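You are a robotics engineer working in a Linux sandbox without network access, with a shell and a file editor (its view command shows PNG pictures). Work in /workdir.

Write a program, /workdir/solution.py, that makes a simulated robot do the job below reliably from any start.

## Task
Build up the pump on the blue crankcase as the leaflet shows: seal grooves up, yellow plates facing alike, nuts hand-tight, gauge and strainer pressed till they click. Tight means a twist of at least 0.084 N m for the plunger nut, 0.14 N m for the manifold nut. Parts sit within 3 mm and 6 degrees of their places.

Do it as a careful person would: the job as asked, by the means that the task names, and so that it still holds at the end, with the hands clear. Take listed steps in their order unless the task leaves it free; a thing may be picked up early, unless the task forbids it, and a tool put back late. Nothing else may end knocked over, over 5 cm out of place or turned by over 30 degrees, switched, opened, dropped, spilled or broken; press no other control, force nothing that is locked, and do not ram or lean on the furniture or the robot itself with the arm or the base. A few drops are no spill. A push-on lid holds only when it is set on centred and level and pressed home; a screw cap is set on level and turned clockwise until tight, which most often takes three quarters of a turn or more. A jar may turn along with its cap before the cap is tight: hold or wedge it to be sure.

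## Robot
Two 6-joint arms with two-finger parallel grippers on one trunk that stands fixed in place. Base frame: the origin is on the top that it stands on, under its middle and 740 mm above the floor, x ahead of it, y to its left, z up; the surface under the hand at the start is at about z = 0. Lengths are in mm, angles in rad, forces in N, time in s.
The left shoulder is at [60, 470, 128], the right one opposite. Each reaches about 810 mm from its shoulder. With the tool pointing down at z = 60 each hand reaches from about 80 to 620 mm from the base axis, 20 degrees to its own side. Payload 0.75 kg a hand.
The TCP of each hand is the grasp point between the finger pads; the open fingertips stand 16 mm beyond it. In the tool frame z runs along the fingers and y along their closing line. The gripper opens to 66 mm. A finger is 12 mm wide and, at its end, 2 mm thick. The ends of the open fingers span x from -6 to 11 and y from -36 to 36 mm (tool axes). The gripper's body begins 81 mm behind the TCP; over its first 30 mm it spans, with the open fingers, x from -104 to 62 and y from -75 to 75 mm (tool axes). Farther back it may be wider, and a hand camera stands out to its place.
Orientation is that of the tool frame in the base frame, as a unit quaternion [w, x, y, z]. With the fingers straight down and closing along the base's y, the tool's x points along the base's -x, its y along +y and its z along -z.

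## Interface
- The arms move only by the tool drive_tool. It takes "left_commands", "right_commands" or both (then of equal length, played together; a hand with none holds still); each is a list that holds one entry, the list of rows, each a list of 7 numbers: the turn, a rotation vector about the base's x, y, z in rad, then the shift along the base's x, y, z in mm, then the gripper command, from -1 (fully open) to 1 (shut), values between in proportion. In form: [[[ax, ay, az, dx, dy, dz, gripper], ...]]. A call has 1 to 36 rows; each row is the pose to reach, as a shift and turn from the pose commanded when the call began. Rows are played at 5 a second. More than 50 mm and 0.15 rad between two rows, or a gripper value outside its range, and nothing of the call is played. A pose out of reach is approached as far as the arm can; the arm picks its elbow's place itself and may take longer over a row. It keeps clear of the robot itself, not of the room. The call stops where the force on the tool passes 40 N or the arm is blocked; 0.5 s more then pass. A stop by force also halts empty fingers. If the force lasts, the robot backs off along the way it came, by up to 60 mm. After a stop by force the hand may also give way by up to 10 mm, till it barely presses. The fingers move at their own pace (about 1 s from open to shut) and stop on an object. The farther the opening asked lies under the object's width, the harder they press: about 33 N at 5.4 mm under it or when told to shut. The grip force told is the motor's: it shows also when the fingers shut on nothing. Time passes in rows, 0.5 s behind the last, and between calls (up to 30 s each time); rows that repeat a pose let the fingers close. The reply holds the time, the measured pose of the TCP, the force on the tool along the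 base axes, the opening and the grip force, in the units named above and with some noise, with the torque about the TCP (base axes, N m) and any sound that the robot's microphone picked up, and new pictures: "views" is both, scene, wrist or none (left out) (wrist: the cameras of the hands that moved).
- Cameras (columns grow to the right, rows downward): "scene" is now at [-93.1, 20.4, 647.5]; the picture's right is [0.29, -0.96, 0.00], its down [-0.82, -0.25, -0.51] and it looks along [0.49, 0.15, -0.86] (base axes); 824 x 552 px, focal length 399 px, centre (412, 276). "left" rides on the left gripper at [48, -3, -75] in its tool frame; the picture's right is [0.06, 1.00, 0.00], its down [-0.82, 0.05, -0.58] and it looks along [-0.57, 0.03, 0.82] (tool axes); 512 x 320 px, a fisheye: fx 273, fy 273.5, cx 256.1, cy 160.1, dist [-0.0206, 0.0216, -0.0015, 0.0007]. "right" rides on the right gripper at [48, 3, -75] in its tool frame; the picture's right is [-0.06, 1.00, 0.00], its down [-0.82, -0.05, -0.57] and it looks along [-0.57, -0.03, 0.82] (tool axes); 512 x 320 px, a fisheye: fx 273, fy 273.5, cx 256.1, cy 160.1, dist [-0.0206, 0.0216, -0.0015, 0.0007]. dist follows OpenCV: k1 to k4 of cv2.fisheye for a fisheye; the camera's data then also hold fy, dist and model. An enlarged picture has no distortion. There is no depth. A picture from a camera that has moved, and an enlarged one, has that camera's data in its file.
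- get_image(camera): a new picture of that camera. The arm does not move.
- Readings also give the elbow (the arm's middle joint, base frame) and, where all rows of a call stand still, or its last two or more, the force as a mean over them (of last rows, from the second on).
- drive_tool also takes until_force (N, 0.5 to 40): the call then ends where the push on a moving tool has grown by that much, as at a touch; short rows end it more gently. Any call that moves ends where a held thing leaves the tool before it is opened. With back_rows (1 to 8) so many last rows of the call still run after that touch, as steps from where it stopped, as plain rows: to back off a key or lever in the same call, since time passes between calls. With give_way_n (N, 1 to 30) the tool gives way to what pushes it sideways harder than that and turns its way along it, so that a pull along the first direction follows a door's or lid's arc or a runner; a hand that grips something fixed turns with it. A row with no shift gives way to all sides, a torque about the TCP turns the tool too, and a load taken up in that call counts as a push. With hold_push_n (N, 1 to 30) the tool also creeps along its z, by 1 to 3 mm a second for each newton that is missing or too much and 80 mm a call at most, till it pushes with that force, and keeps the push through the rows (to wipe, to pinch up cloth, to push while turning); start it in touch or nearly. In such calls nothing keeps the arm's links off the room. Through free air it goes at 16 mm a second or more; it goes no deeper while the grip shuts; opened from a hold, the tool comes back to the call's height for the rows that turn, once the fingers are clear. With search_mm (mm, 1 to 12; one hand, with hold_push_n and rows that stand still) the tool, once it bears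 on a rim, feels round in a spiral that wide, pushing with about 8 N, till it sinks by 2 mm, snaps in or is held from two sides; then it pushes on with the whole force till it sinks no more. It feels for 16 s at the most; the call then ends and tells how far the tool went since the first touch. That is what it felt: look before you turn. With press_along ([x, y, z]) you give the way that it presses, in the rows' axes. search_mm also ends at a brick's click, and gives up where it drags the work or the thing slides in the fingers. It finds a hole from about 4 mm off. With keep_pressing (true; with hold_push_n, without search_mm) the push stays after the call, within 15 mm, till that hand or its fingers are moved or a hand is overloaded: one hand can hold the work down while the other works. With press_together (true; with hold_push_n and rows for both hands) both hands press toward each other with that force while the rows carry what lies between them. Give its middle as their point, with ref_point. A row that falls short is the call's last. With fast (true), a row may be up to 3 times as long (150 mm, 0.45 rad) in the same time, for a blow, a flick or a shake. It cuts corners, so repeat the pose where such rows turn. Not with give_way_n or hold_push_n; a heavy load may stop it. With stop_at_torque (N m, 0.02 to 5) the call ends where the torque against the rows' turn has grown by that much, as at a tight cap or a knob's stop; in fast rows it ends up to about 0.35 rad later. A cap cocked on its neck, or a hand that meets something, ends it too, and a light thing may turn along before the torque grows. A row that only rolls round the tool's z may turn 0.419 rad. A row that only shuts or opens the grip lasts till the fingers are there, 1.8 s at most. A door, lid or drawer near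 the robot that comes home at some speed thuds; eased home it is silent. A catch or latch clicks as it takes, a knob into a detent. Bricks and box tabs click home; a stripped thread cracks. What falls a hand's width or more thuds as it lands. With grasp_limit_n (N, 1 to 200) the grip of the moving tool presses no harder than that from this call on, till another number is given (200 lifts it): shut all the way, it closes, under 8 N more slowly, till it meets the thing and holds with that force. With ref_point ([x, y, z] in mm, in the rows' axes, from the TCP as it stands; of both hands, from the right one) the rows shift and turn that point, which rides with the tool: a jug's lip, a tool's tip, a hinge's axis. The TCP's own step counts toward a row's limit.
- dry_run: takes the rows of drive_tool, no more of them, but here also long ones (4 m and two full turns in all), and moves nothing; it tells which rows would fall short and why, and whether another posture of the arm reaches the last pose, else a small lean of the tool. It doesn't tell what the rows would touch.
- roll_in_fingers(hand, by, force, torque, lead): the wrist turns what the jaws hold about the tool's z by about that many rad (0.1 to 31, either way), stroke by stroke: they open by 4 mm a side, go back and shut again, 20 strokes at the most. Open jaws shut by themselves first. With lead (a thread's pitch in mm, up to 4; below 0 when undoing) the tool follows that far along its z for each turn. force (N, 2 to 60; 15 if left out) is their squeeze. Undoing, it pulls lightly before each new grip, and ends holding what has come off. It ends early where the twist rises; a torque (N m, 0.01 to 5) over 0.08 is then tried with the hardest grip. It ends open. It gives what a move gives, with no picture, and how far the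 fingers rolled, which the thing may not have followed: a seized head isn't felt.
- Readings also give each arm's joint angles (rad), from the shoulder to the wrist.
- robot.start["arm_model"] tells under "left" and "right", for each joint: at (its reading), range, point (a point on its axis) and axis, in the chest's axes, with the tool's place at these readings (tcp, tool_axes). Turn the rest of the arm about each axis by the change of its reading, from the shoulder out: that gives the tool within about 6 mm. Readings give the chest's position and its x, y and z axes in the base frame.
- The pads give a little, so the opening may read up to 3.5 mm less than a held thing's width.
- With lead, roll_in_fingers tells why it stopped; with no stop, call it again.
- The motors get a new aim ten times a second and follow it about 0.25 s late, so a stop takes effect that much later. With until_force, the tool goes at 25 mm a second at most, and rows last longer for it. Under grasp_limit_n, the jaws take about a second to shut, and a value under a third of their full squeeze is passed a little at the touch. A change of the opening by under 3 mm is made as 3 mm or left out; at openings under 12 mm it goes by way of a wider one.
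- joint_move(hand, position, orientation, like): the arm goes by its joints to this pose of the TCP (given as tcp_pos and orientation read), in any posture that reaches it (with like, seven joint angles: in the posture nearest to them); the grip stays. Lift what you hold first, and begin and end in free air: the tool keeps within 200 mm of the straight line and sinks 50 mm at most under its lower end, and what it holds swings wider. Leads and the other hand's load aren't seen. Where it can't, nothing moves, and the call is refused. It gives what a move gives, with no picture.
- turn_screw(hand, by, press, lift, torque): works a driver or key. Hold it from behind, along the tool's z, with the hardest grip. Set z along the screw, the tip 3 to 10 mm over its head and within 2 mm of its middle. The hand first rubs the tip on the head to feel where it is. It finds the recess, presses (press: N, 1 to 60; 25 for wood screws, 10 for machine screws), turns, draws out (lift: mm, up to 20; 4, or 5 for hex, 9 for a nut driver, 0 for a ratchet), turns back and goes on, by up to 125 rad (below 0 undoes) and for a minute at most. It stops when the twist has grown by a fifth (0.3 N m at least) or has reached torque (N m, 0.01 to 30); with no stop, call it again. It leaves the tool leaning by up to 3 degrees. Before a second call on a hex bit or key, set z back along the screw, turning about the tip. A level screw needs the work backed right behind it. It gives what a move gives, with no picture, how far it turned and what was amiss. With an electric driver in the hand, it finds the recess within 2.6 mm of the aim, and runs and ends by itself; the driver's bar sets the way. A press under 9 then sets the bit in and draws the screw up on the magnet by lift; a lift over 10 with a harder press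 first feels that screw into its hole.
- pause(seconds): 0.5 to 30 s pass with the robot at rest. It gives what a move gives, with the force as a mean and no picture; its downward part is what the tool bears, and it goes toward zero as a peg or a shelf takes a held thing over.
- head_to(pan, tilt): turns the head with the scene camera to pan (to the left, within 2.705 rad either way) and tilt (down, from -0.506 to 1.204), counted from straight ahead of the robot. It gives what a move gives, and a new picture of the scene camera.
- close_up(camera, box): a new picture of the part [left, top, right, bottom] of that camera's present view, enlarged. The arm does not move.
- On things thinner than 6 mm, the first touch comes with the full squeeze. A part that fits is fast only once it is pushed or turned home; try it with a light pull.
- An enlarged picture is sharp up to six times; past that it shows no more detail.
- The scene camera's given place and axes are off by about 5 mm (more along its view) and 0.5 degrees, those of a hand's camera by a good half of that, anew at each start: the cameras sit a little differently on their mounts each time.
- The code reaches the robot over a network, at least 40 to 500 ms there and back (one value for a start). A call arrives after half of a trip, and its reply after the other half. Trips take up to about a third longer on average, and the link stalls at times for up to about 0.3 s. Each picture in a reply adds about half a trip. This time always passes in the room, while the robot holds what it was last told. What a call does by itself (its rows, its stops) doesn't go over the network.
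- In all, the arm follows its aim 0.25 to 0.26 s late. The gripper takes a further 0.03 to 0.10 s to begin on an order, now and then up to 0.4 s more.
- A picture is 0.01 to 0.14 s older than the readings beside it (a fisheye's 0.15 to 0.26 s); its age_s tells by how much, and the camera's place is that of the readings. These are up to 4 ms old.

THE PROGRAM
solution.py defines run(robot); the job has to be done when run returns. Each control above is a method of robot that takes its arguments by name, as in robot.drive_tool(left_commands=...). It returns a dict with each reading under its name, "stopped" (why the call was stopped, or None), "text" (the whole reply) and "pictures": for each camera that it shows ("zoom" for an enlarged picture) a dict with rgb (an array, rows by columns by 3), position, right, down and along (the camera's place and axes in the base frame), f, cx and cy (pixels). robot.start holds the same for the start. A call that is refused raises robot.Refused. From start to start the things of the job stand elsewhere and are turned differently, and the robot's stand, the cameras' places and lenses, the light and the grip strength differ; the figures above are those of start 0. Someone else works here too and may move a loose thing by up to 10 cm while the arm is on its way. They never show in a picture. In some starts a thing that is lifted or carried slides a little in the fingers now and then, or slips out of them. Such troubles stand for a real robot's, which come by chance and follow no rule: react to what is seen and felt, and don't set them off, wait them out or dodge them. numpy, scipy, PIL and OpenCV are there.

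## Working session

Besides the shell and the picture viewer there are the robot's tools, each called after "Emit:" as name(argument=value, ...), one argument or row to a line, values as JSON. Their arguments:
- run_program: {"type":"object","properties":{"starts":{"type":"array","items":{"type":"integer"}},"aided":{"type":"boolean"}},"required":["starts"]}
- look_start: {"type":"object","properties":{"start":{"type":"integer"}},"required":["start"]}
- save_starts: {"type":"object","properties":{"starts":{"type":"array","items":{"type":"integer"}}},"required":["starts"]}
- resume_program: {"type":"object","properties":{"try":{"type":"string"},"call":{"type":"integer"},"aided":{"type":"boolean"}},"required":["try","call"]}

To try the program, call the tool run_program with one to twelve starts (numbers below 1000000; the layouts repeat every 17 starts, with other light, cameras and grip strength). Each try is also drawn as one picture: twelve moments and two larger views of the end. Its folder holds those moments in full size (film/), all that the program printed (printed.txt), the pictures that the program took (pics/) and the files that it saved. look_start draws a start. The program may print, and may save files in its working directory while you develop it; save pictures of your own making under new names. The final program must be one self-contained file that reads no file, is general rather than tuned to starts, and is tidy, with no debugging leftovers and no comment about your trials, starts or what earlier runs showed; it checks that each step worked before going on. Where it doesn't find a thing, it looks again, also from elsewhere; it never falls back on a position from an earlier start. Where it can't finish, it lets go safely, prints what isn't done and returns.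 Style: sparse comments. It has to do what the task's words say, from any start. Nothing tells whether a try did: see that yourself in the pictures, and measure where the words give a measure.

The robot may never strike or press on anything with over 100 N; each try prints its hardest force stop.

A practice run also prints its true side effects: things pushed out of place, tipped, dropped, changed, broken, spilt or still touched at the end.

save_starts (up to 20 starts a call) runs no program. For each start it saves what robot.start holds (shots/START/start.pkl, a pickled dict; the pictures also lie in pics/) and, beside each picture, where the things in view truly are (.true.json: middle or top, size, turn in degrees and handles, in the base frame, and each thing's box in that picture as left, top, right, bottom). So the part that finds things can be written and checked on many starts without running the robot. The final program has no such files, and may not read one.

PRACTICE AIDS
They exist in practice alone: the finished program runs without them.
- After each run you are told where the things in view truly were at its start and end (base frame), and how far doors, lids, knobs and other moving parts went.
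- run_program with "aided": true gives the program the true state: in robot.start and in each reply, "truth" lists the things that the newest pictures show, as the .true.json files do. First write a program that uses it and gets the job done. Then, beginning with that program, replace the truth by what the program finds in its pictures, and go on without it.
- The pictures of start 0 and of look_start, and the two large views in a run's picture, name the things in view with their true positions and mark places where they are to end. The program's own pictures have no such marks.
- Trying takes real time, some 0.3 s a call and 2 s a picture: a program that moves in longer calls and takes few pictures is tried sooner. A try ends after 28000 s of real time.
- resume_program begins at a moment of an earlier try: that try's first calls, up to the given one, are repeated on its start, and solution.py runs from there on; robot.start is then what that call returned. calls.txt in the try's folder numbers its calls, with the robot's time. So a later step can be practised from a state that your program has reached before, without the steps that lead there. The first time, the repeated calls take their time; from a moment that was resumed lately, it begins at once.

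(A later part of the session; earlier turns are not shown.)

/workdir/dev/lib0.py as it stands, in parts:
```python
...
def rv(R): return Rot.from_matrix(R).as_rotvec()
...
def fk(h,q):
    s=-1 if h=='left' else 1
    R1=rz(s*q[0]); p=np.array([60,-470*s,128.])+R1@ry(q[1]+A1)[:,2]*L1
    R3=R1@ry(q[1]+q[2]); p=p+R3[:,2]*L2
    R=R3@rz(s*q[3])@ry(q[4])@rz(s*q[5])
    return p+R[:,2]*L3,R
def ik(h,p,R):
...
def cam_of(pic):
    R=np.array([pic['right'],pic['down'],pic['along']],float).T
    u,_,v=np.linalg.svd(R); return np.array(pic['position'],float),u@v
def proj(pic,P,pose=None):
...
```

View /workdir/tmp/o.png

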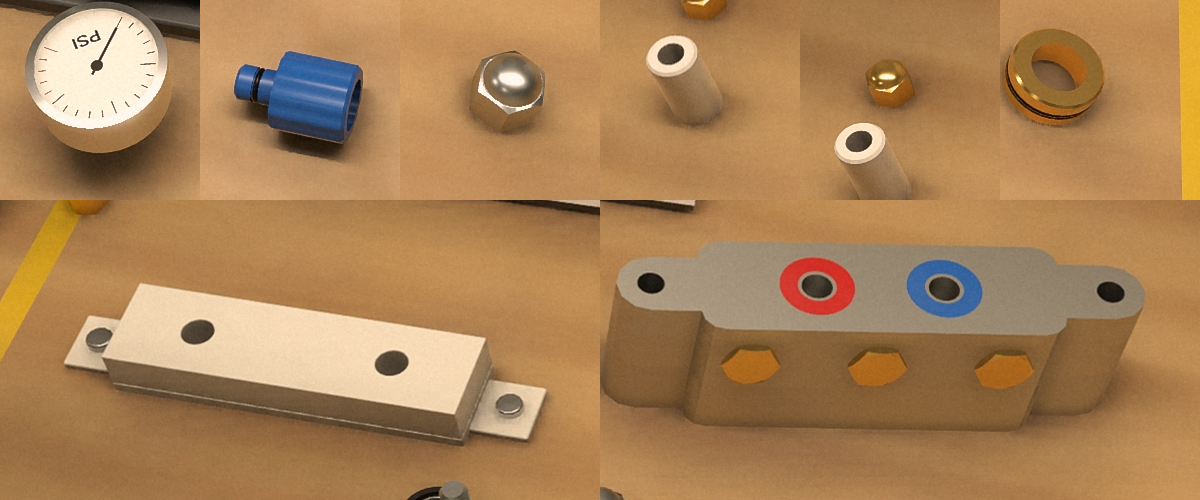

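```bash
cd /workdir
cat > tmp/a5.py <<'EOF'
exec(open('dev/lib0.py').read())
def jac(h,q):
    p,R=fk(h,q); return np.array([np.r_[fk(h,q+e*1e-5)[0]-p,rv(fk(h,q+e*1e-5)[1]@R.T)]/1e-5 for e in np.eye(6)]).T
for f in ['008_start0','004_start0','004_start1','004_start11']:
  LL=pickle.load(open(f'runs/{f}/log.pkl','rb'))
  for h in ('left','right'):
    L=[l for l in LL if l['h']==h]
    if not L: continue
    T=np.array([jac(h,l['q']).T@np.r_[np.array(l['F'])/1000,l['T']] for l in L]); E=np.array([ik(h,*l['cmd'])-l['q'] for l in L])
    k=[np.polyfit(E[:,j],T[:,j],1) for j in range(6)]
    print(f,h,'K',np.array([a[0] for a in k]),'res',np.array([np.std(T[:,j]-np.polyval(k[j],E[:,j])) for j in range(6)]),'band',(np.percentile(E,90,0)-np.percentile(E,10,0))*500,'tau',T.mean(0))
EOF
python3 tmp/a5.py
```

```text
008_start0 left K [ -41.53  -43.74 -123.56   -7.19  -77.25   -3.14] res [0.25 0.57 1.59 0.14 1.06 0.06] band [4.   8.8  4.82 1.   4.5  3.  ] tau [0.11 0.35 0.32 0.06 0.06 0.02]
004_start0 left K [ -51.28 -100.89 -171.45  -73.15  -27.27  -17.25] res [0.26 0.73 1.04 0.21 0.77 0.08] band [ 7.5 12.   8.3  3.8  5.   6.5] tau [ 0.01  0.35 -0.16  0.01 -0.32  0.01]
004_start0 right K [ -44.18 -142.95 -151.06  -71.23  -68.88  -15.85] res [0.22 0.43 0.98 0.22 0.51 0.08] band [ 6.8 10.8  8.8  3.5  4.3  6.5] tau [ 0.03  0.29  0.13  0.02 -0.05  0.  ]
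004_start1 left K [ -53.37 -128.6  -207.72  -58.15 -139.63  -15.4 ] res [0.21 0.59 1.06 0.18 0.56 0.06] band [ 5.3 12.5  6.5  4.   4.5  5.3] tau [ 0.01  0.19 -0.23  0.01 -0.28 -0.01]
004_start1 right K [ -49.52 -140.18 -202.46  -59.81  -78.65  -18.92] res [0.21 0.37 0.56 0.24 0.31 0.06] band [ 6.  11.8  7.5  3.5  3.8  6.8] tau [ 0.02  0.18 -0.06  0.03 -0.11  0.01]
004_start11 left K [ -40.69 -117.69 -140.65  -61.68  -81.36  -17.42] res [0.24 0.63 1.54 0.18 0.78 0.06] band [ 6.5 12.   7.   4.   5.3  6. ] tau [-0.02  0.32 -0.09 -0.02 -0.26 -0.  ]
004_start11 right K [ -35.59 -126.3  -155.22  -67.9   -42.68  -15.17] res [0.21 0.46 1.07 0.21 0.54 0.08] band [ 7.3 11.8  7.5  3.3  5.   6.6] tau [ 0.02  0.23 -0.03  0.02 -0.14  0.  ]
```

```bash
cd /workdir; cat > dev/p1_core.py <<'EOF'
"""Builds the plunger pump on the blue crankcase. Lengths in mm, angles in rad."""
import cv2
import numpy as np
from scipy.spatial.transform import Rotation

UP = np.array([0.0, 0.0, 1.0])


class Trouble(Exception):
    """A step did not work."""


# ---------------------------------------------------------------- frames

def vec(*values):
    return np.array(values, float)


def norm(v):
    return float(np.linalg.norm(v))


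def unit(v):
    return v / (norm(v) + 1e-12)


def wrap(angle, period=2 * np.pi):
    return (angle + period / 2) % period - period / 2


def rot_x(a):
    return np.array([[1, 0, 0], [0, np.cos(a), -np.sin(a)], [0, np.sin(a), np.cos(a)]])


def rot_y(a):
    return np.array([[np.cos(a), 0, np.sin(a)], [0, 1, 0], [-np.sin(a), 0, np.cos(a)]])


def rot_z(a):
    return np.array([[np.cos(a), -np.sin(a), 0], [np.sin(a), np.cos(a), 0], [0, 0, 1]])


def turn(w):
    return cv2.Rodrigues(np.array(w, float))[0]


def turn_of(R):
    return Rotation.from_matrix(R).as_rotvec()


def turn_onto(a, b):
    """The least rotation that takes direction a to direction b."""
    axis = np.cross(a, b)
    return turn(unit(axis) * np.arctan2(norm(axis), a @ b))


def frame(p=(0, 0, 0), R=np.eye(3)):
    T = np.eye(4)
    T[:3, :3], T[:3, 3] = R, p
    return T


def inv(T):
    return frame(-T[:3, :3].T @ T[:3, 3], T[:3, :3].T)


def carry(T, points):
    return np.asarray(points, float) @ T[:3, :3].T + T[:3, 3]


def shifted(T, by):
    return frame(T[:3, 3] + by, T[:3, :3])


def nudge(x):
    return frame(x[:3], turn(x[3:]))


def nudge_of(T):
    return np.r_[T[:3, 3], turn_of(T[:3, :3])]


def yaw_of(T):
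    return float(np.arctan2(T[1, 0], T[0, 0]))


def tilt_of(T):
    return float(np.arccos(np.clip(T[2, 2], -1, 1)))


def facing(yaw, pitch=0.0, roll=0.0):
    """Tool axes with the fingers down and the camera looking along yaw; pitch lowers the camera's side."""
    return rot_z(yaw) @ np.diag([-1.0, 1.0, -1.0]) @ rot_y(-pitch) @ rot_x(roll)


# ---------------------------------------------------------------- shapes

class Shape:
    """Edges to look for, and the solids that may hide them."""

    def __init__(self):
        self.points, self.tangents = np.zeros((0, 3)), np.zeros((0, 3))
        self.posts, self.blocks = [], []

    def add(self, points, tangents):
        self.points, self.tangents = np.vstack([self.points, points]), np.vstack([self.tangents, tangents])
        return self

    def ring(self, r, z, at=(0, 0), count=36):
        a = (np.arange(count) + 0.5) * 2 * np.pi / count
        c, s = np.cos(a), np.sin(a)
        return self.add(np.c_[at[0] + r * c, at[1] + r * s, z + 0 * a], np.c_[-s, c, 0 * a])

    def line(self, a, b, gap=4.0):
        a, b = np.array(a, float), np.array(b, float)
        count = max(2, round(norm(b - a) / gap))
        t = (np.arange(count)[:, None] + 0.5) / count
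        return self.add(a + (b - a) * t, np.tile(unit(b - a), (count, 1)))

    def outline(self, half_x, half_y, z, corner, gap=4.0):
        for s in (-1, 1):
            self.line((s * half_x, corner - half_y, z), (s * half_x, half_y - corner, z), gap)
            self.line((corner - half_x, s * half_y, z), (half_x - corner, s * half_y, z), gap)
        return self

    def post(self, r, z0, z1, at=(0, 0), sides=0):
        """An upright cylinder; sides is the number of edge points on each flank."""
        self.posts.append((at[0], at[1], r, z0, z1, sides))
        return self

    def block(self, low, high):
        self.blocks.append((np.array(low, float), np.array(high, float)))
        return self

    def join(self, other, at=(0, 0, 0), edges=True):
        if edges:
            self.add(other.points + at, other.tangents)
        for x, y, r, z0, z1, sides in other.posts:
            self.post(r, z0 + at[2], z1 + at[2], (x + at[0], y + at[1]), sides * edges)
        for low, high in other.blocks:
            self.block(low + at, high + at)
        return self

    def hides(self, points, eye, slack=0.25):
        ray = eye - points + 1e-9
        hidden = np.zeros(len(points), bool)
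        a = (ray[:, :2] ** 2).sum(1)
        for x, y, r, z0, z1, _ in self.posts:
            off = points[:, :2] - (x, y)
            b = (off * ray[:, :2]).sum(1)
            d = b * b - a * ((off ** 2).sum(1) - (r - slack) ** 2)
            root = np.sqrt(np.maximum(d, 0))
            t0, t1 = (z0 + slack - points[:, 2]) / ray[:, 2], (z1 - slack - points[:, 2]) / ray[:, 2]
            enter = np.maximum(np.maximum((-b - root) / a, np.minimum(t0, t1)), 0)
            hidden |= (d > 0) & (np.minimum(np.minimum((root - b) / a, np.maximum(t0, t1)), 1) > enter)
        for low, high in self.blocks:
            t0, t1 = (low + slack - points) / ray, (high - slack - points) / ray
            hidden |= np.minimum(np.maximum(t0, t1).min(1), 1) > np.maximum(np.minimum(t0, t1).max(1), 0)
        return hidden

    def edges(self, eye):
        points, tangents = [self.points], [self.tangents]
        for x, y, r, z0, z1, sides in self.posts:
            away = np.hypot(eye[0] - x, eye[1] - y)
            if sides and away > 1.5 * r:
                for s in (-1, 1):
                    a = np.arctan2(eye[1] - y, eye[0] - x) + s * np.arccos(r / away)
                    z = z0 + (z1 - z0) * (np.arange(sides) + 0.5) / sides
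                    points.append(np.c_[x + r * np.cos(a) + 0 * z, y + r * np.sin(a) + 0 * z, z])
                    tangents.append(np.tile(UP, (sides, 1)))
        points, tangents = np.vstack(points), np.vstack(tangents)
        seen = ~self.hides(points, eye)
        return points[seen], tangents[seen]


# ---------------------------------------------------------------- pictures

def picture_pose(picture):
    u, _, v = np.linalg.svd(np.array([picture["right"], picture["down"], picture["along"]], float).T)
    return frame(picture["position"], u @ v)


def pick_up(image, uv):
    uv = np.atleast_2d(uv).astype(np.float32)
    flat = uv[None] if uv.ndim == 2 else uv
    out = cv2.remap(image, flat[..., 0], flat[..., 1], cv2.INTER_LINEAR, borderMode=cv2.BORDER_REPLICATE)
    return out[0] if uv.ndim == 2 else out


def direction_field(image, floor=0.02):
    """Per pixel, the doubled edge direction, of length near 1 on a clear edge."""
    gx, gy = cv2.Sobel(image, -1, 1, 0) / 8, cv2.Sobel(image, -1, 0, 1) / 8
    xx, xy, yy = (gx * gx).sum(2), (gx * gy).sum(2), (gy * gy).sum(2)
    scale = xx + yy + floor ** 2
    return (xx - yy) / scale, 2 * xy / scale


class Fit:
    def __init__(self, pose, information, share, count):
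        self.pose, self.information, self.share, self.count = pose, information, share, count


class View:
    """An undistorted picture and the pose of its camera."""

    def __init__(self, picture, pose=None):
        self.rgb = np.ascontiguousarray(picture["rgb"][..., :3])
        self.f, self.centre = picture["f"], vec(picture["cx"], picture["cy"]) - 0.5
        self.pose = picture_pose(picture) if pose is None else pose
        self.image = cv2.GaussianBlur(np.sqrt(self.rgb.astype(np.float32) / 255), (0, 0), 0.7)
        self.open = np.zeros(self.rgb.shape[:2], np.float32)
        self.open[3:-3, 3:-3] = 1

    @property
    def eye(self):
        return self.pose[:3, 3]

    def pixels(self, local):
        return self.f * local[..., :2] / np.maximum(local[..., 2:], 1e-3) + self.centre

    def project(self, points):
        return self.pixels(carry(inv(self.pose), points))

    def onto(self, uv, z):
        ray = self.pose[:3, :3] @ np.r_[(np.asarray(uv) - self.centre) / self.f, 1]
        return self.eye + ray * (z - self.eye[2]) / ray[2]

    def shows(self, uv):
        return pick_up(self.open, uv) > 0.99

    def cover(self, points, margin=3):
        """Marks the hull of these points as hidden."""
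        uv = np.clip(self.project(points), -1e4, 1e4).astype(np.int32)
        hull = cv2.convexHull(uv)
        cv2.fillConvexPoly(self.open, hull, 0)
        cv2.polylines(self.open, [hull], True, 0, 2 * margin)

    def from_above(self, image, low, size, z, cell):
        """The image as it falls on the plane z; rows run along y, columns along x."""
        K = np.array([[self.f, 0, self.centre[0]], [0, self.f, self.centre[1]], [0, 0, 1]])
        H = K @ inv(self.pose)[:3] @ np.array([[cell, 0, low[0]], [0, cell, low[1]], [0, 0, z], [0, 0, 1]])
        return cv2.warpPerspective(image, H, tuple(int(s) for s in size), flags=cv2.INTER_LINEAR | cv2.WARP_INVERSE_MAP)

    def trace(self, shape, pose):
        """The shape's visible edge points, their pixels and the edge normals there."""
        to_camera = inv(self.pose) @ pose
        points, tangents = shape.edges(inv(to_camera)[:3, 3])
        uv = self.pixels(carry(to_camera, points))
        along = self.pixels(carry(to_camera, points + 0.01 * tangents)) - uv
        along /= np.linalg.norm(along, axis=1, keepdims=True) + 1e-12
        return points, uv, np.c_[-along[:, 1], along[:, 0]]

    def search(self, shape, pose, radius):
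        """Slides the shape across the picture by up to radius mm to where its edges match best."""
        points, uv, normals = self.trace(shape, pose)
        depth = carry(inv(self.pose) @ pose, points)[:, 2].mean()
        shrink = max(1.0, self.f / depth / 1.5)
        size = (np.array(self.rgb.shape[1::-1]) / shrink).astype(int)
        scale = size / np.array(self.rgb.shape[1::-1])
        small = cv2.GaussianBlur(cv2.resize(self.image, size, interpolation=cv2.INTER_AREA), (0, 0), 0.7)
        clear = cv2.resize(self.open, size, interpolation=cv2.INTER_AREA)
        r = int(radius * self.f / depth / shrink) + 1
        fields = [np.pad(cv2.GaussianBlur(f, (0, 0), 0.8) * clear + 0.0, 2 * r + 2) for f in direction_field(small)]
        votes = np.zeros((2 * r + 1, 2 * r + 1), np.float32)
        for (u, v), (x, y) in zip(np.round((uv + 0.5) * scale - 0.5).astype(int) + r + 2, normals):
            if 0 <= u < fields[0].shape[1] - 2 * r and 0 <= v < fields[0].shape[0] - 2 * r:
                window = np.s_[v:v + 2 * r + 1, u:u + 2 * r + 1]
                votes += (x * x - y * y) * fields[0][window] + 2 * x * y * fields[1][window]
        row, column = np.unravel_index(votes.argmax(), votes.shape)
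        slide = np.r_[(vec(column, row) - r) / scale * depth / self.f, 0]
        return shifted(pose, self.pose[:3, :3] @ slide)

    def nearest_edges(self, uv, normals, reach):
        steps = np.arange(-reach - 1, reach + 1.01, 0.5)
        line = uv[:, None] + steps[None, :, None] * normals[:, None]
        across = normals[:, None, ::-1] * (1.5, -1.5)
        profile = sum(pick_up(self.image, line + k * across) for k in (-1, 0, 1)) / 3
        slope, steps = np.linalg.norm(profile[:, 2:] - profile[:, :-2], axis=2), steps[1:-1]
        peak = (slope[:, 1:-1] > slope[:, 2:]) & (slope[:, 1:-1] >= slope[:, :-2])
        merit = peak * np.minimum(slope[:, 1:-1], 0.07) * np.exp(-0.5 * (steps[1:-1] / (0.7 * reach)) ** 2)
        k, i = np.arange(len(uv)), merit.argmax(1) + 1
        a, b, c = slope[k, i - 1], slope[k, i], slope[k, i + 1]
        offset = steps[i] + 0.25 * (a - c) / np.minimum(a - 2 * b + c, -1e-6)
        strength = np.clip((b - 0.012) / 0.03, 0, 1) * (merit.max(1) > 0)
        return np.where(strength > 0, offset, 0), strength

    def fit(self, shape, pose, spread, prior=None, reaches=(8, 5, 3, 2)):
        """Moves the pose till the shape's edges lie on the picture's; spread is the doubt about prior."""
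        prior = pose if prior is None else prior
        stiffness = np.diag(1 / np.array(spread, float) ** 2)
        for reach in reaches:
            points, uv, normals = self.trace(shape, pose)
            keep = self.shows(uv) if len(uv) else []
            if np.sum(keep) < 6:
                return Fit(pose, np.zeros((6, 6)), 0.0, 0)
            points, uv, normals = points[keep], uv[keep], normals[keep]
            offset, strength = self.nearest_edges(uv, normals, reach)
            goal, soft = (uv * normals).sum(1) + offset, max(0.6, reach / 4)
            for step in range(5):
                to_camera = inv(self.pose) @ pose
                local = carry(to_camera, points)
                miss = goal - (self.pixels(local) * normals).sum(1)
                pull = np.c_[normals, -(normals * local[:, :2]).sum(1) / local[:, 2]] * self.f / local[:, 2:]
                pull = pull @ to_camera[:3, :3]
                J = np.c_[pull, np.cross(points, pull)]
                weight = strength / (1 + (miss / (soft * max(1, 3 - step))) ** 2) / (2 * soft) ** 2
                information = J.T @ (J * weight[:, None])
                gradient = J.T @ (weight * miss) + stiffness @ nudge_of(inv(pose) @ prior)
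                pose = pose @ nudge(np.linalg.solve(information + stiffness, gradient))
        matched = strength * (np.abs(miss) < 1.2)
        return Fit(pose, information, float(matched.mean()), float(matched.sum()))
EOF
cat > dev/p3_arm.py <<'EOF'


# ---------------------------------------------------------------- arms

UPPER_ARM, ELBOW_OFFSET, FOREARM, HAND = 305.85, 0.19596, 300.0, 199.8
JOINT_LOW = vec(-3.0, -1.75, 0.42, -2.6, 0.25, -2.93)
JOINT_HIGH = vec(3.0, 1.17, 3.0, 2.6, 2.12, 2.93)
JOINT_STIFFNESS = vec(50, 135, 170, 65, 80, 17) * 1000   # N mm / rad
JOINT_STICTION = vec(6, 11, 6, 2.5, 3, 5.5) / 1000       # how far a joint trails its aim
TIP = 16.0
WIDEST = 66.0
# One finger's cross-sections from tip to root: z, x from, x to, y from, y to (y outward from its pad).
FINGER = ((16, 1, 11, 0, 2.5), (-17, -11, 18, 4, 17), (-31, -16, 21, 5, 22), (-48, -23, 31, 6, 27), (-67, -23, 31, 6, 27))


def finger_corners(width, side, sections):
    return np.array([(x, side * (width / 2 + y), z) for z, x0, x1, y0, y1 in sections for x in (x0, x1) for y in (y0, y1)])


def finger_edges(width):
    shape = Shape()
    for side in (-1, 1):
        def at(x, y, z):
            return x, side * (width / 2 + y), z
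        shape.line(at(11, 2.5, 16), at(15.2, 11.3, -4), 1.0)
        shape.line(at(11, 0, 16), at(2, 0, 16), 0.7)
        shape.line(at(2, 0, 16), at(-6, 2.5, -4), 1.0)
    return shape


class Arm:
    """One arm: its kinematics, their calibration by the hand camera, and moves that allow for stiction."""

    def __init__(self, link, name):
        self.link, self.name = link, name
        self.sign = -1 if name == "left" else 1
        self.shoulder = vec(60, -470 * self.sign, 128)
        s = -self.sign
        axes = np.array([[0.0594 * s, 0.9982, 0.0009 * s], [-0.8168, 0.0491 * s, -0.5748], [-0.5738, 0.0334 * s, 0.8183]])
        self.mount = picture_pose(dict(position=(47.55, -2.82 * s, -74.97), right=axes[0], down=axes[1], along=axes[2]))
        self.lens = link.robot.start["pictures"][name]
        # Joint zeros, joint flex, camera mount (shift, turn), shoulder place.
        self.errors = np.zeros(19)
        self.doubt = np.diag(np.r_[[0.025] * 6, [0.003] * 2, [0.006] * 2, [2.5] * 3, [0.005] * 3, 6, 6, 3] ** 2)
        self.stiction = JOINT_STICTION.copy()
        self.grip = -1.0
        self.read()
        self.aim = self.q.copy()

    # Kinematics as the readings have them.

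    def forward(self, q):
        swing = rot_z(self.sign * q[0])
        forearm = swing @ rot_y(q[1] + q[2])
        R = forearm @ rot_z(self.sign * q[3]) @ rot_y(q[4]) @ rot_z(self.sign * q[5])
        wrist = self.shoulder + swing @ rot_y(q[1] + ELBOW_OFFSET)[:, 2] * UPPER_ARM + forearm[:, 2] * FOREARM
        return frame(wrist + R[:, 2] * HAND, R)

    def inverse(self, T):
        """Joint angles for a pose; out of reach, those of the stretched arm."""
        w = T[:3, 3] - T[:3, 2] * HAND - self.shoulder
        bend = np.arccos(np.clip((w @ w - UPPER_ARM ** 2 - FOREARM ** 2) / (2 * UPPER_ARM * FOREARM), -1, 1))
        lean = np.arctan2(np.hypot(w[0], w[1]), w[2])
        lean -= np.arctan2(FOREARM * np.sin(bend), UPPER_ARM + FOREARM * np.cos(bend))
        swing = np.arctan2(w[1], w[0])
        M = (rot_z(swing) @ rot_y(lean + bend)).T @ T[:3, :3]
        return vec(self.sign * swing, lean - ELBOW_OFFSET, bend + ELBOW_OFFSET, self.sign * np.arctan2(M[1, 2], M[0, 2]),
                   np.arccos(np.clip(M[2, 2], -1, 1)), self.sign * np.arctan2(M[2, 1], -M[2, 0]))

    def jacobian(self, q):
        T = self.forward(q)
        moved = [self.forward(q + 1e-5 * e) for e in np.eye(6)]
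        return np.array([np.r_[M[:3, 3] - T[:3, 3], turn_of(M[:3, :3] @ T[:3, :3].T)] for M in moved]).T / 1e-5

    # Kinematics with the errors found so far.

    def slip(self, q, errors):
        forearm = rot_y(q[1] + q[2])
        wrist = forearm @ rot_z(self.sign * q[3])
        moment = np.cross((wrist @ rot_y(q[4]))[:, 2], -0.9 * UP)
        elbow = moment[1] + 4.7 * np.sin(q[1] + q[2])
        load = vec(elbow + 8.2 * np.sin(q[1] + ELBOW_OFFSET), elbow, self.sign * moment @ forearm[:, 2], moment @ wrist[:, 1])
        return errors[:6] + np.r_[0, errors[6:10] * load, 0]

    def tool(self, q=None, errors=None):
        q, errors = self.q if q is None else q, self.errors if errors is None else errors
        return shifted(self.forward(q + self.slip(q, errors)), errors[16:])

    def camera(self, q=None, errors=None):
        errors = self.errors if errors is None else errors
        return self.tool(q, errors) @ shifted(self.mount, errors[10:13]) @ frame(R=turn(errors[13:16]))

    def joints(self, T):
        q = self.inverse(shifted(T, -self.errors[16:]))
        return q - self.slip(q - self.slip(q, self.errors), self.errors)

    def reaches(self, T, spare=0.0):
        q = self.joints(T)
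        return bool(np.all(q > JOINT_LOW + spare) and np.all(q < JOINT_HIGH - spare))

    def learn(self, predict, seen, information, floor):
        """Kalman update from a thing's pose in the camera; predict gives that pose for a set of errors."""
        noise = np.linalg.inv(information + 1e-4 * np.eye(6)) + np.diag(np.array(floor, float) ** 2)
        errors = self.errors
        for _ in range(2):
            miss = nudge_of(inv(seen) @ predict(errors))
            H = np.array([nudge_of(inv(seen) @ predict(errors + 1e-5 * e)) - miss for e in np.eye(19)]).T / 1e-5
            gain = self.doubt @ H.T @ np.linalg.inv(H @ self.doubt @ H.T + noise)
            errors = self.errors + gain @ (H @ (errors - self.errors) - miss)
        self.errors, self.doubt = errors, self.doubt - gain @ H @ self.doubt

    # Readings.

    def reading(self, what):
        return self.link.reply[f"{self.name}_{what}"]

    def read(self):
        """Joint angles, refined by the finer reading of the tool's pose."""
        q = np.delete(np.array(self.reading("joint angles"), float), 2)
        w, x, y, z = self.reading("orientation")
        T, weight = self.forward(q), vec(10, 10, 10, 1000, 1000, 1000)
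        miss = np.r_[self.reading("tcp_pos") - T[:3, 3], turn_of(Rotation.from_quat([x, y, z, w]).as_matrix() @ T[:3, :3].T)]
        A = np.vstack([self.jacobian(q) * weight[:, None], 1000 * np.eye(6)])
        self.q = q + np.linalg.lstsq(A, np.r_[miss * weight, np.zeros(6)], rcond=None)[0]
        self.width = float(self.reading("gripper_width"))

    def look(self, point, radius):
        """An enlarged hand picture that holds the ball of this radius round the point."""
        x, y, z = carry(inv(self.camera()), point)
        off_axis = np.arctan2(np.hypot(x, y), z)
        u, v = vec(self.lens["cx"], self.lens["cy"]) + self.lens["f"] * off_axis * unit(vec(x, y))
        rows, columns = self.lens["rgb"].shape[:2]
        half = np.clip(self.lens["f"] * np.arctan2(radius, norm((x, y, z))) + max(0, -v), 42, 215)
        u, v = np.clip(u, half, columns - half), np.clip(v, 4, rows - 4)
        box = [int(u - half), int(v - 4), int(u + half), int(v + 4)]
        picture = self.link.robot.close_up(camera=self.name, box=box)["pictures"]["zoom"]
        q = self.inverse(picture_pose(picture) @ inv(self.mount))
        view = View(picture, self.camera(q))
        view.q, view.tool = q, self.tool(q)
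        return view

    def mask_fingers(self, view, width=None):
        for side in (-1, 1):
            for k in range(3):
                corners = finger_corners(self.width if width is None else width, side, FINGER[k:k + 2])
                view.cover(carry(view.tool, corners), margin=int(3 + view.f / 150))

    # Motion.

    def play(self, aims, grips=None, **options):
        """Plays joint aims as rows of drive_tool. Returns why it was stopped, if it was."""
        grips = [self.grip] * len(aims) if grips is None else grips
        while aims:
            start, rows = self.forward(self.aim), []
            for aim, grip in zip(aims[:36], grips):
                T = self.forward(aim)
                w = turn_of(T[:3, :3] @ start[:3, :3].T)
                rows.append([*map(float, w), *map(float, T[:3, 3] - start[:3, 3]), float(grip)])
                if norm(w) > 2.8:
                    break
            self.link.call("drive_tool", **{f"{self.name}_commands": [rows]}, views="none", **options)
            self.aim, self.grip = aims[len(rows) - 1], grips[len(rows) - 1]
            aims, grips = aims[len(rows):], grips[len(rows):]
            if self.link.reply.get("stopped"):
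                self.aim = self.q.copy()
                return self.link.reply["stopped"]
        return None

    def path(self, start, goal, count):
        """Joint angles along a straight line of the TCP, with the wrist rolling the way its joint allows."""
        first, last = self.joints(start), self.joints(goal)
        swing = turn_of(turn_onto(start[:3, 2], goal[:3, 2]))
        path = []
        for t in np.atleast_1d(count):
            q = self.joints(frame(start[:3, 3] + t * (goal[:3, 3] - start[:3, 3]), turn(t * swing) @ start[:3, :3]))
            q[5] = first[5] + t * (last[5] - first[5])
            path.append(q)
        return path

    def steps(self, start, goal, pace, ease):
        far = max(norm(goal[:3, 3] - start[:3, 3]) / pace, np.abs(self.joints(goal) - self.joints(start)).max() / 0.1)
        t = np.arange(1, int(np.ceil(far * (1.3 if ease else 1))) + 1 + ease) / (np.ceil(far * (1.3 if ease else 1)) + ease)
        return t - 0.6 * np.sin(2 * np.pi * t) / (2 * np.pi) if ease else t

    def spaced(self, aims):
        """Adds rows in between wherever two aims lie too far apart for one row."""
        out, last = [], self.aim
        for aim in aims:
            step = nudge_of(inv(self.forward(last)) @ self.forward(aim))
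            count = int(max(norm(step[:3]) / 45, norm(step[3:]) / 0.135, np.abs(aim - last).max() / 0.2)) + 1
            out += [last + (aim - last) * k / count for k in range(1, count + 1)]
            last = aim
        return out

    def move(self, *goals, pace=32.0, rest=0, width=None, free=True, **options):
        """Moves through poses on straight lines. With free, nothing is touched and the joints' lag is learnt."""
        path, start, before = [], self.tool(), self.q.copy()
        for goal in goals:
            path += self.path(start, goal, self.steps(start, goal, pace, ease=pace > 10))
            start = goal
        aims, way, last = [], np.zeros(6), before.copy()
        for q, ahead in zip(path, path[2:] + path[-1:] * 2):
            moving = np.abs(ahead - last) > 0.0008
            way, last = np.where(moving, np.sign(ahead - last), way), np.where(moving, q, last)
            aims.append(q + way * self.stiction)
        aims = self.spaced(aims) + aims[-1:] * rest
        stopped = self.play(aims, None if width is None else [1 - 2 * width / WIDEST] * len(aims), **options)
        if free and not stopped:
            followed = (self.q - before) * way > 0.0015
            followed |= np.abs(path[-1] - before) > 0.03
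            trust = np.where(np.abs(self.q - path[-1]) > 0.008, 0.9, 0.5)
            inside = np.clip(self.aim, self.q - 0.7 * self.stiction, self.q + 0.7 * self.stiction)
            self.aim = np.where(followed, self.aim + trust * (self.q + way * self.stiction - self.aim), inside)
        return stopped

    def settle(self, goal, across=0.6, along=1.2, point=(0, 0, TIP), tries=7):
        """Repeats the move till a point of the tool is this near its goal, level and in height."""
        for _ in range(tries):
            miss = carry(self.tool(), point) - carry(goal, point)
            twist = norm(nudge_of(inv(goal) @ self.tool())[3:])
            if norm(miss[:2]) < across and abs(miss[2]) < along and twist < 0.012:
                return True
            if self.move(goal, pace=4):
                break
        return False

    def jaws(self, width, rows=1, **options):
        self.play([self.aim] * rows, [np.clip(1 - 2 * width / WIDEST, -1, 1)] * rows, **options)


class Link:
    """The robot, its latest readings and its two arms."""

    def __init__(self, robot):
        self.robot, self.reply = robot, robot.start
        self.arms = [Arm(self, "left"), Arm(self, "right")]

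    def call(self, control, **arguments):
        self.reply = getattr(self.robot, control)(**arguments)
        for arm in self.arms:
            arm.read()
        return self.reply
EOF
```

```text
(no output)
```

```bash
cd /workdir && ls -la . dev tmp runs && wc -l dev/*.py
```

```text
.:
total 44
drwxr-xr-x  8 agent agent 4096 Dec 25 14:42 .
drwxr-xr-x 22 root  root  4096 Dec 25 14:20 ..
drwxr-xr-x  2 agent agent 4096 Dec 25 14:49 dev
drwxr-xr-x  2 agent agent 4096 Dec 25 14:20 pics
drwxr-xr-x 13 agent agent 4096 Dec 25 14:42 runs
drwxr-xr-x 19 agent agent 4096 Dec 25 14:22 shots
-rw-r--r--  1 agent agent 5664 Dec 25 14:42 solution.py
drwxr-xr-x  3 agent agent 4096 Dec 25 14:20 start0
drwxr-xr-x  2 agent agent 4096 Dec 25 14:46 tmp

dev:
total 64
drwxr-xr-x 2 agent agent  4096 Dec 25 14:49 .
drwxr-xr-x 8 agent agent  4096 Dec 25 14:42 ..
-rw-r--r-- 1 agent agent   529 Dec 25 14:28 e1.py
-rw-r--r-- 1 agent agent  1400 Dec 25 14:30 e2.py
-rw-r--r-- 1 agent agent  1507 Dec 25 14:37 e3.py
-rw-r--r-- 1 agent agent   497 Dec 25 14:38 e4.py
-rw-r--r-- 1 agent agent  1598 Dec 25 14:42 e5.py
-rw-r--r-- 1 agent agent  4066 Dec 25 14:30 lib0.py
-rw-r--r-- 1 agent agent 12918 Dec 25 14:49 p1_core.py
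-rw-r--r-- 1 agent agent 12159 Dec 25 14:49 p3_arm.py
-rw-r--r-- 1 agent agent  3547 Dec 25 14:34 vis0.py

runs:
total 52
drwxr-xr-x 13 agent agent 4096 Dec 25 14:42 .
drwxr-xr-x  8 agent agent 4096 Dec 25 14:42 ..
drwxr-xr-x  4 agent agent 4096 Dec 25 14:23 002_start0
drwxr-xr-x  4 agent agent 4096 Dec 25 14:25 003_start0
drwxr-xr-x  4 agent agent 4096 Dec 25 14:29 004_start0
drwxr-xr-x  4 agent agent 4096 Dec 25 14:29 004_start1
drwxr-xr-x  4 agent agent 4096 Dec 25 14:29 004_start11
drwxr-xr-x  4 agent agent 4096 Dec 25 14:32 005_start0
drwxr-xr-x  4 agent agent 4096 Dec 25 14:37 006_start0
drwxr-xr-x  4 agent agent 4096 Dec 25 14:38 007_start0
drwxr-xr-x  4 agent agent 4096 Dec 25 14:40 008_start0
drwxr-xr-x  4 agent agent 4096 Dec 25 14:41 009_start0
drwxr-xr-x  4 agent agent 4096 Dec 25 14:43 010_start0

tmp:
total 13680
drwxr-xr-x 2 agent agent    4096 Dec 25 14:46 .
drwxr-xr-x 8 agent agent    4096 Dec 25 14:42 ..
-rw-r--r-- 1 agent agent     364 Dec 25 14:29 a1.py
-rw-r--r-- 1 agent agent     976 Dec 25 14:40 a4.py
-rw-r--r-- 1 agent agent     742 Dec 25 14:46 a5.py
-rw-r--r-- 1 agent agent  247861 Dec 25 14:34 ba1.pkl
-rw-r--r-- 1 agent agent    3182 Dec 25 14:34 ba1.py
-rw-r--r-- 1 agent agent    1503 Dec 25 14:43 g1.py
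-rw-r--r-- 1 agent agent    1923 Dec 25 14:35 kin1.py
-rw-r--r-- 1 agent agent 2852929 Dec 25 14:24 m0.png
-rw-r--r-- 1 agent agent 2725906 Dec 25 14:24 m1.png
-rw-r--r-- 1 agent agent 2673882 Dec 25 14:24 m2.png
-rw-r--r-- 1 agent agent 2891795 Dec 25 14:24 m3.png
-rw-r--r-- 1 agent agent  737264 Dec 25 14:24 m4.png
-rw-r--r-- 1 agent agent     584 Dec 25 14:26 mk.py
-rw-r--r-- 1 agent agent    1270 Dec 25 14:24 mont.py
-rw-r--r-- 1 agent agent  828204 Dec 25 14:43 o.png
-rw-r--r-- 1 agent agent  994276 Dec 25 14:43 o2.png
   11 dev/e1.py
   22 dev/e2.py
   29 dev/e3.py
   14 dev/e4.py
   20 dev/e5.py
   71 dev/lib0.py
  311 dev/p1_core.py
  242 dev/p3_arm.py
   51 dev/vis0.py
  771 total
```

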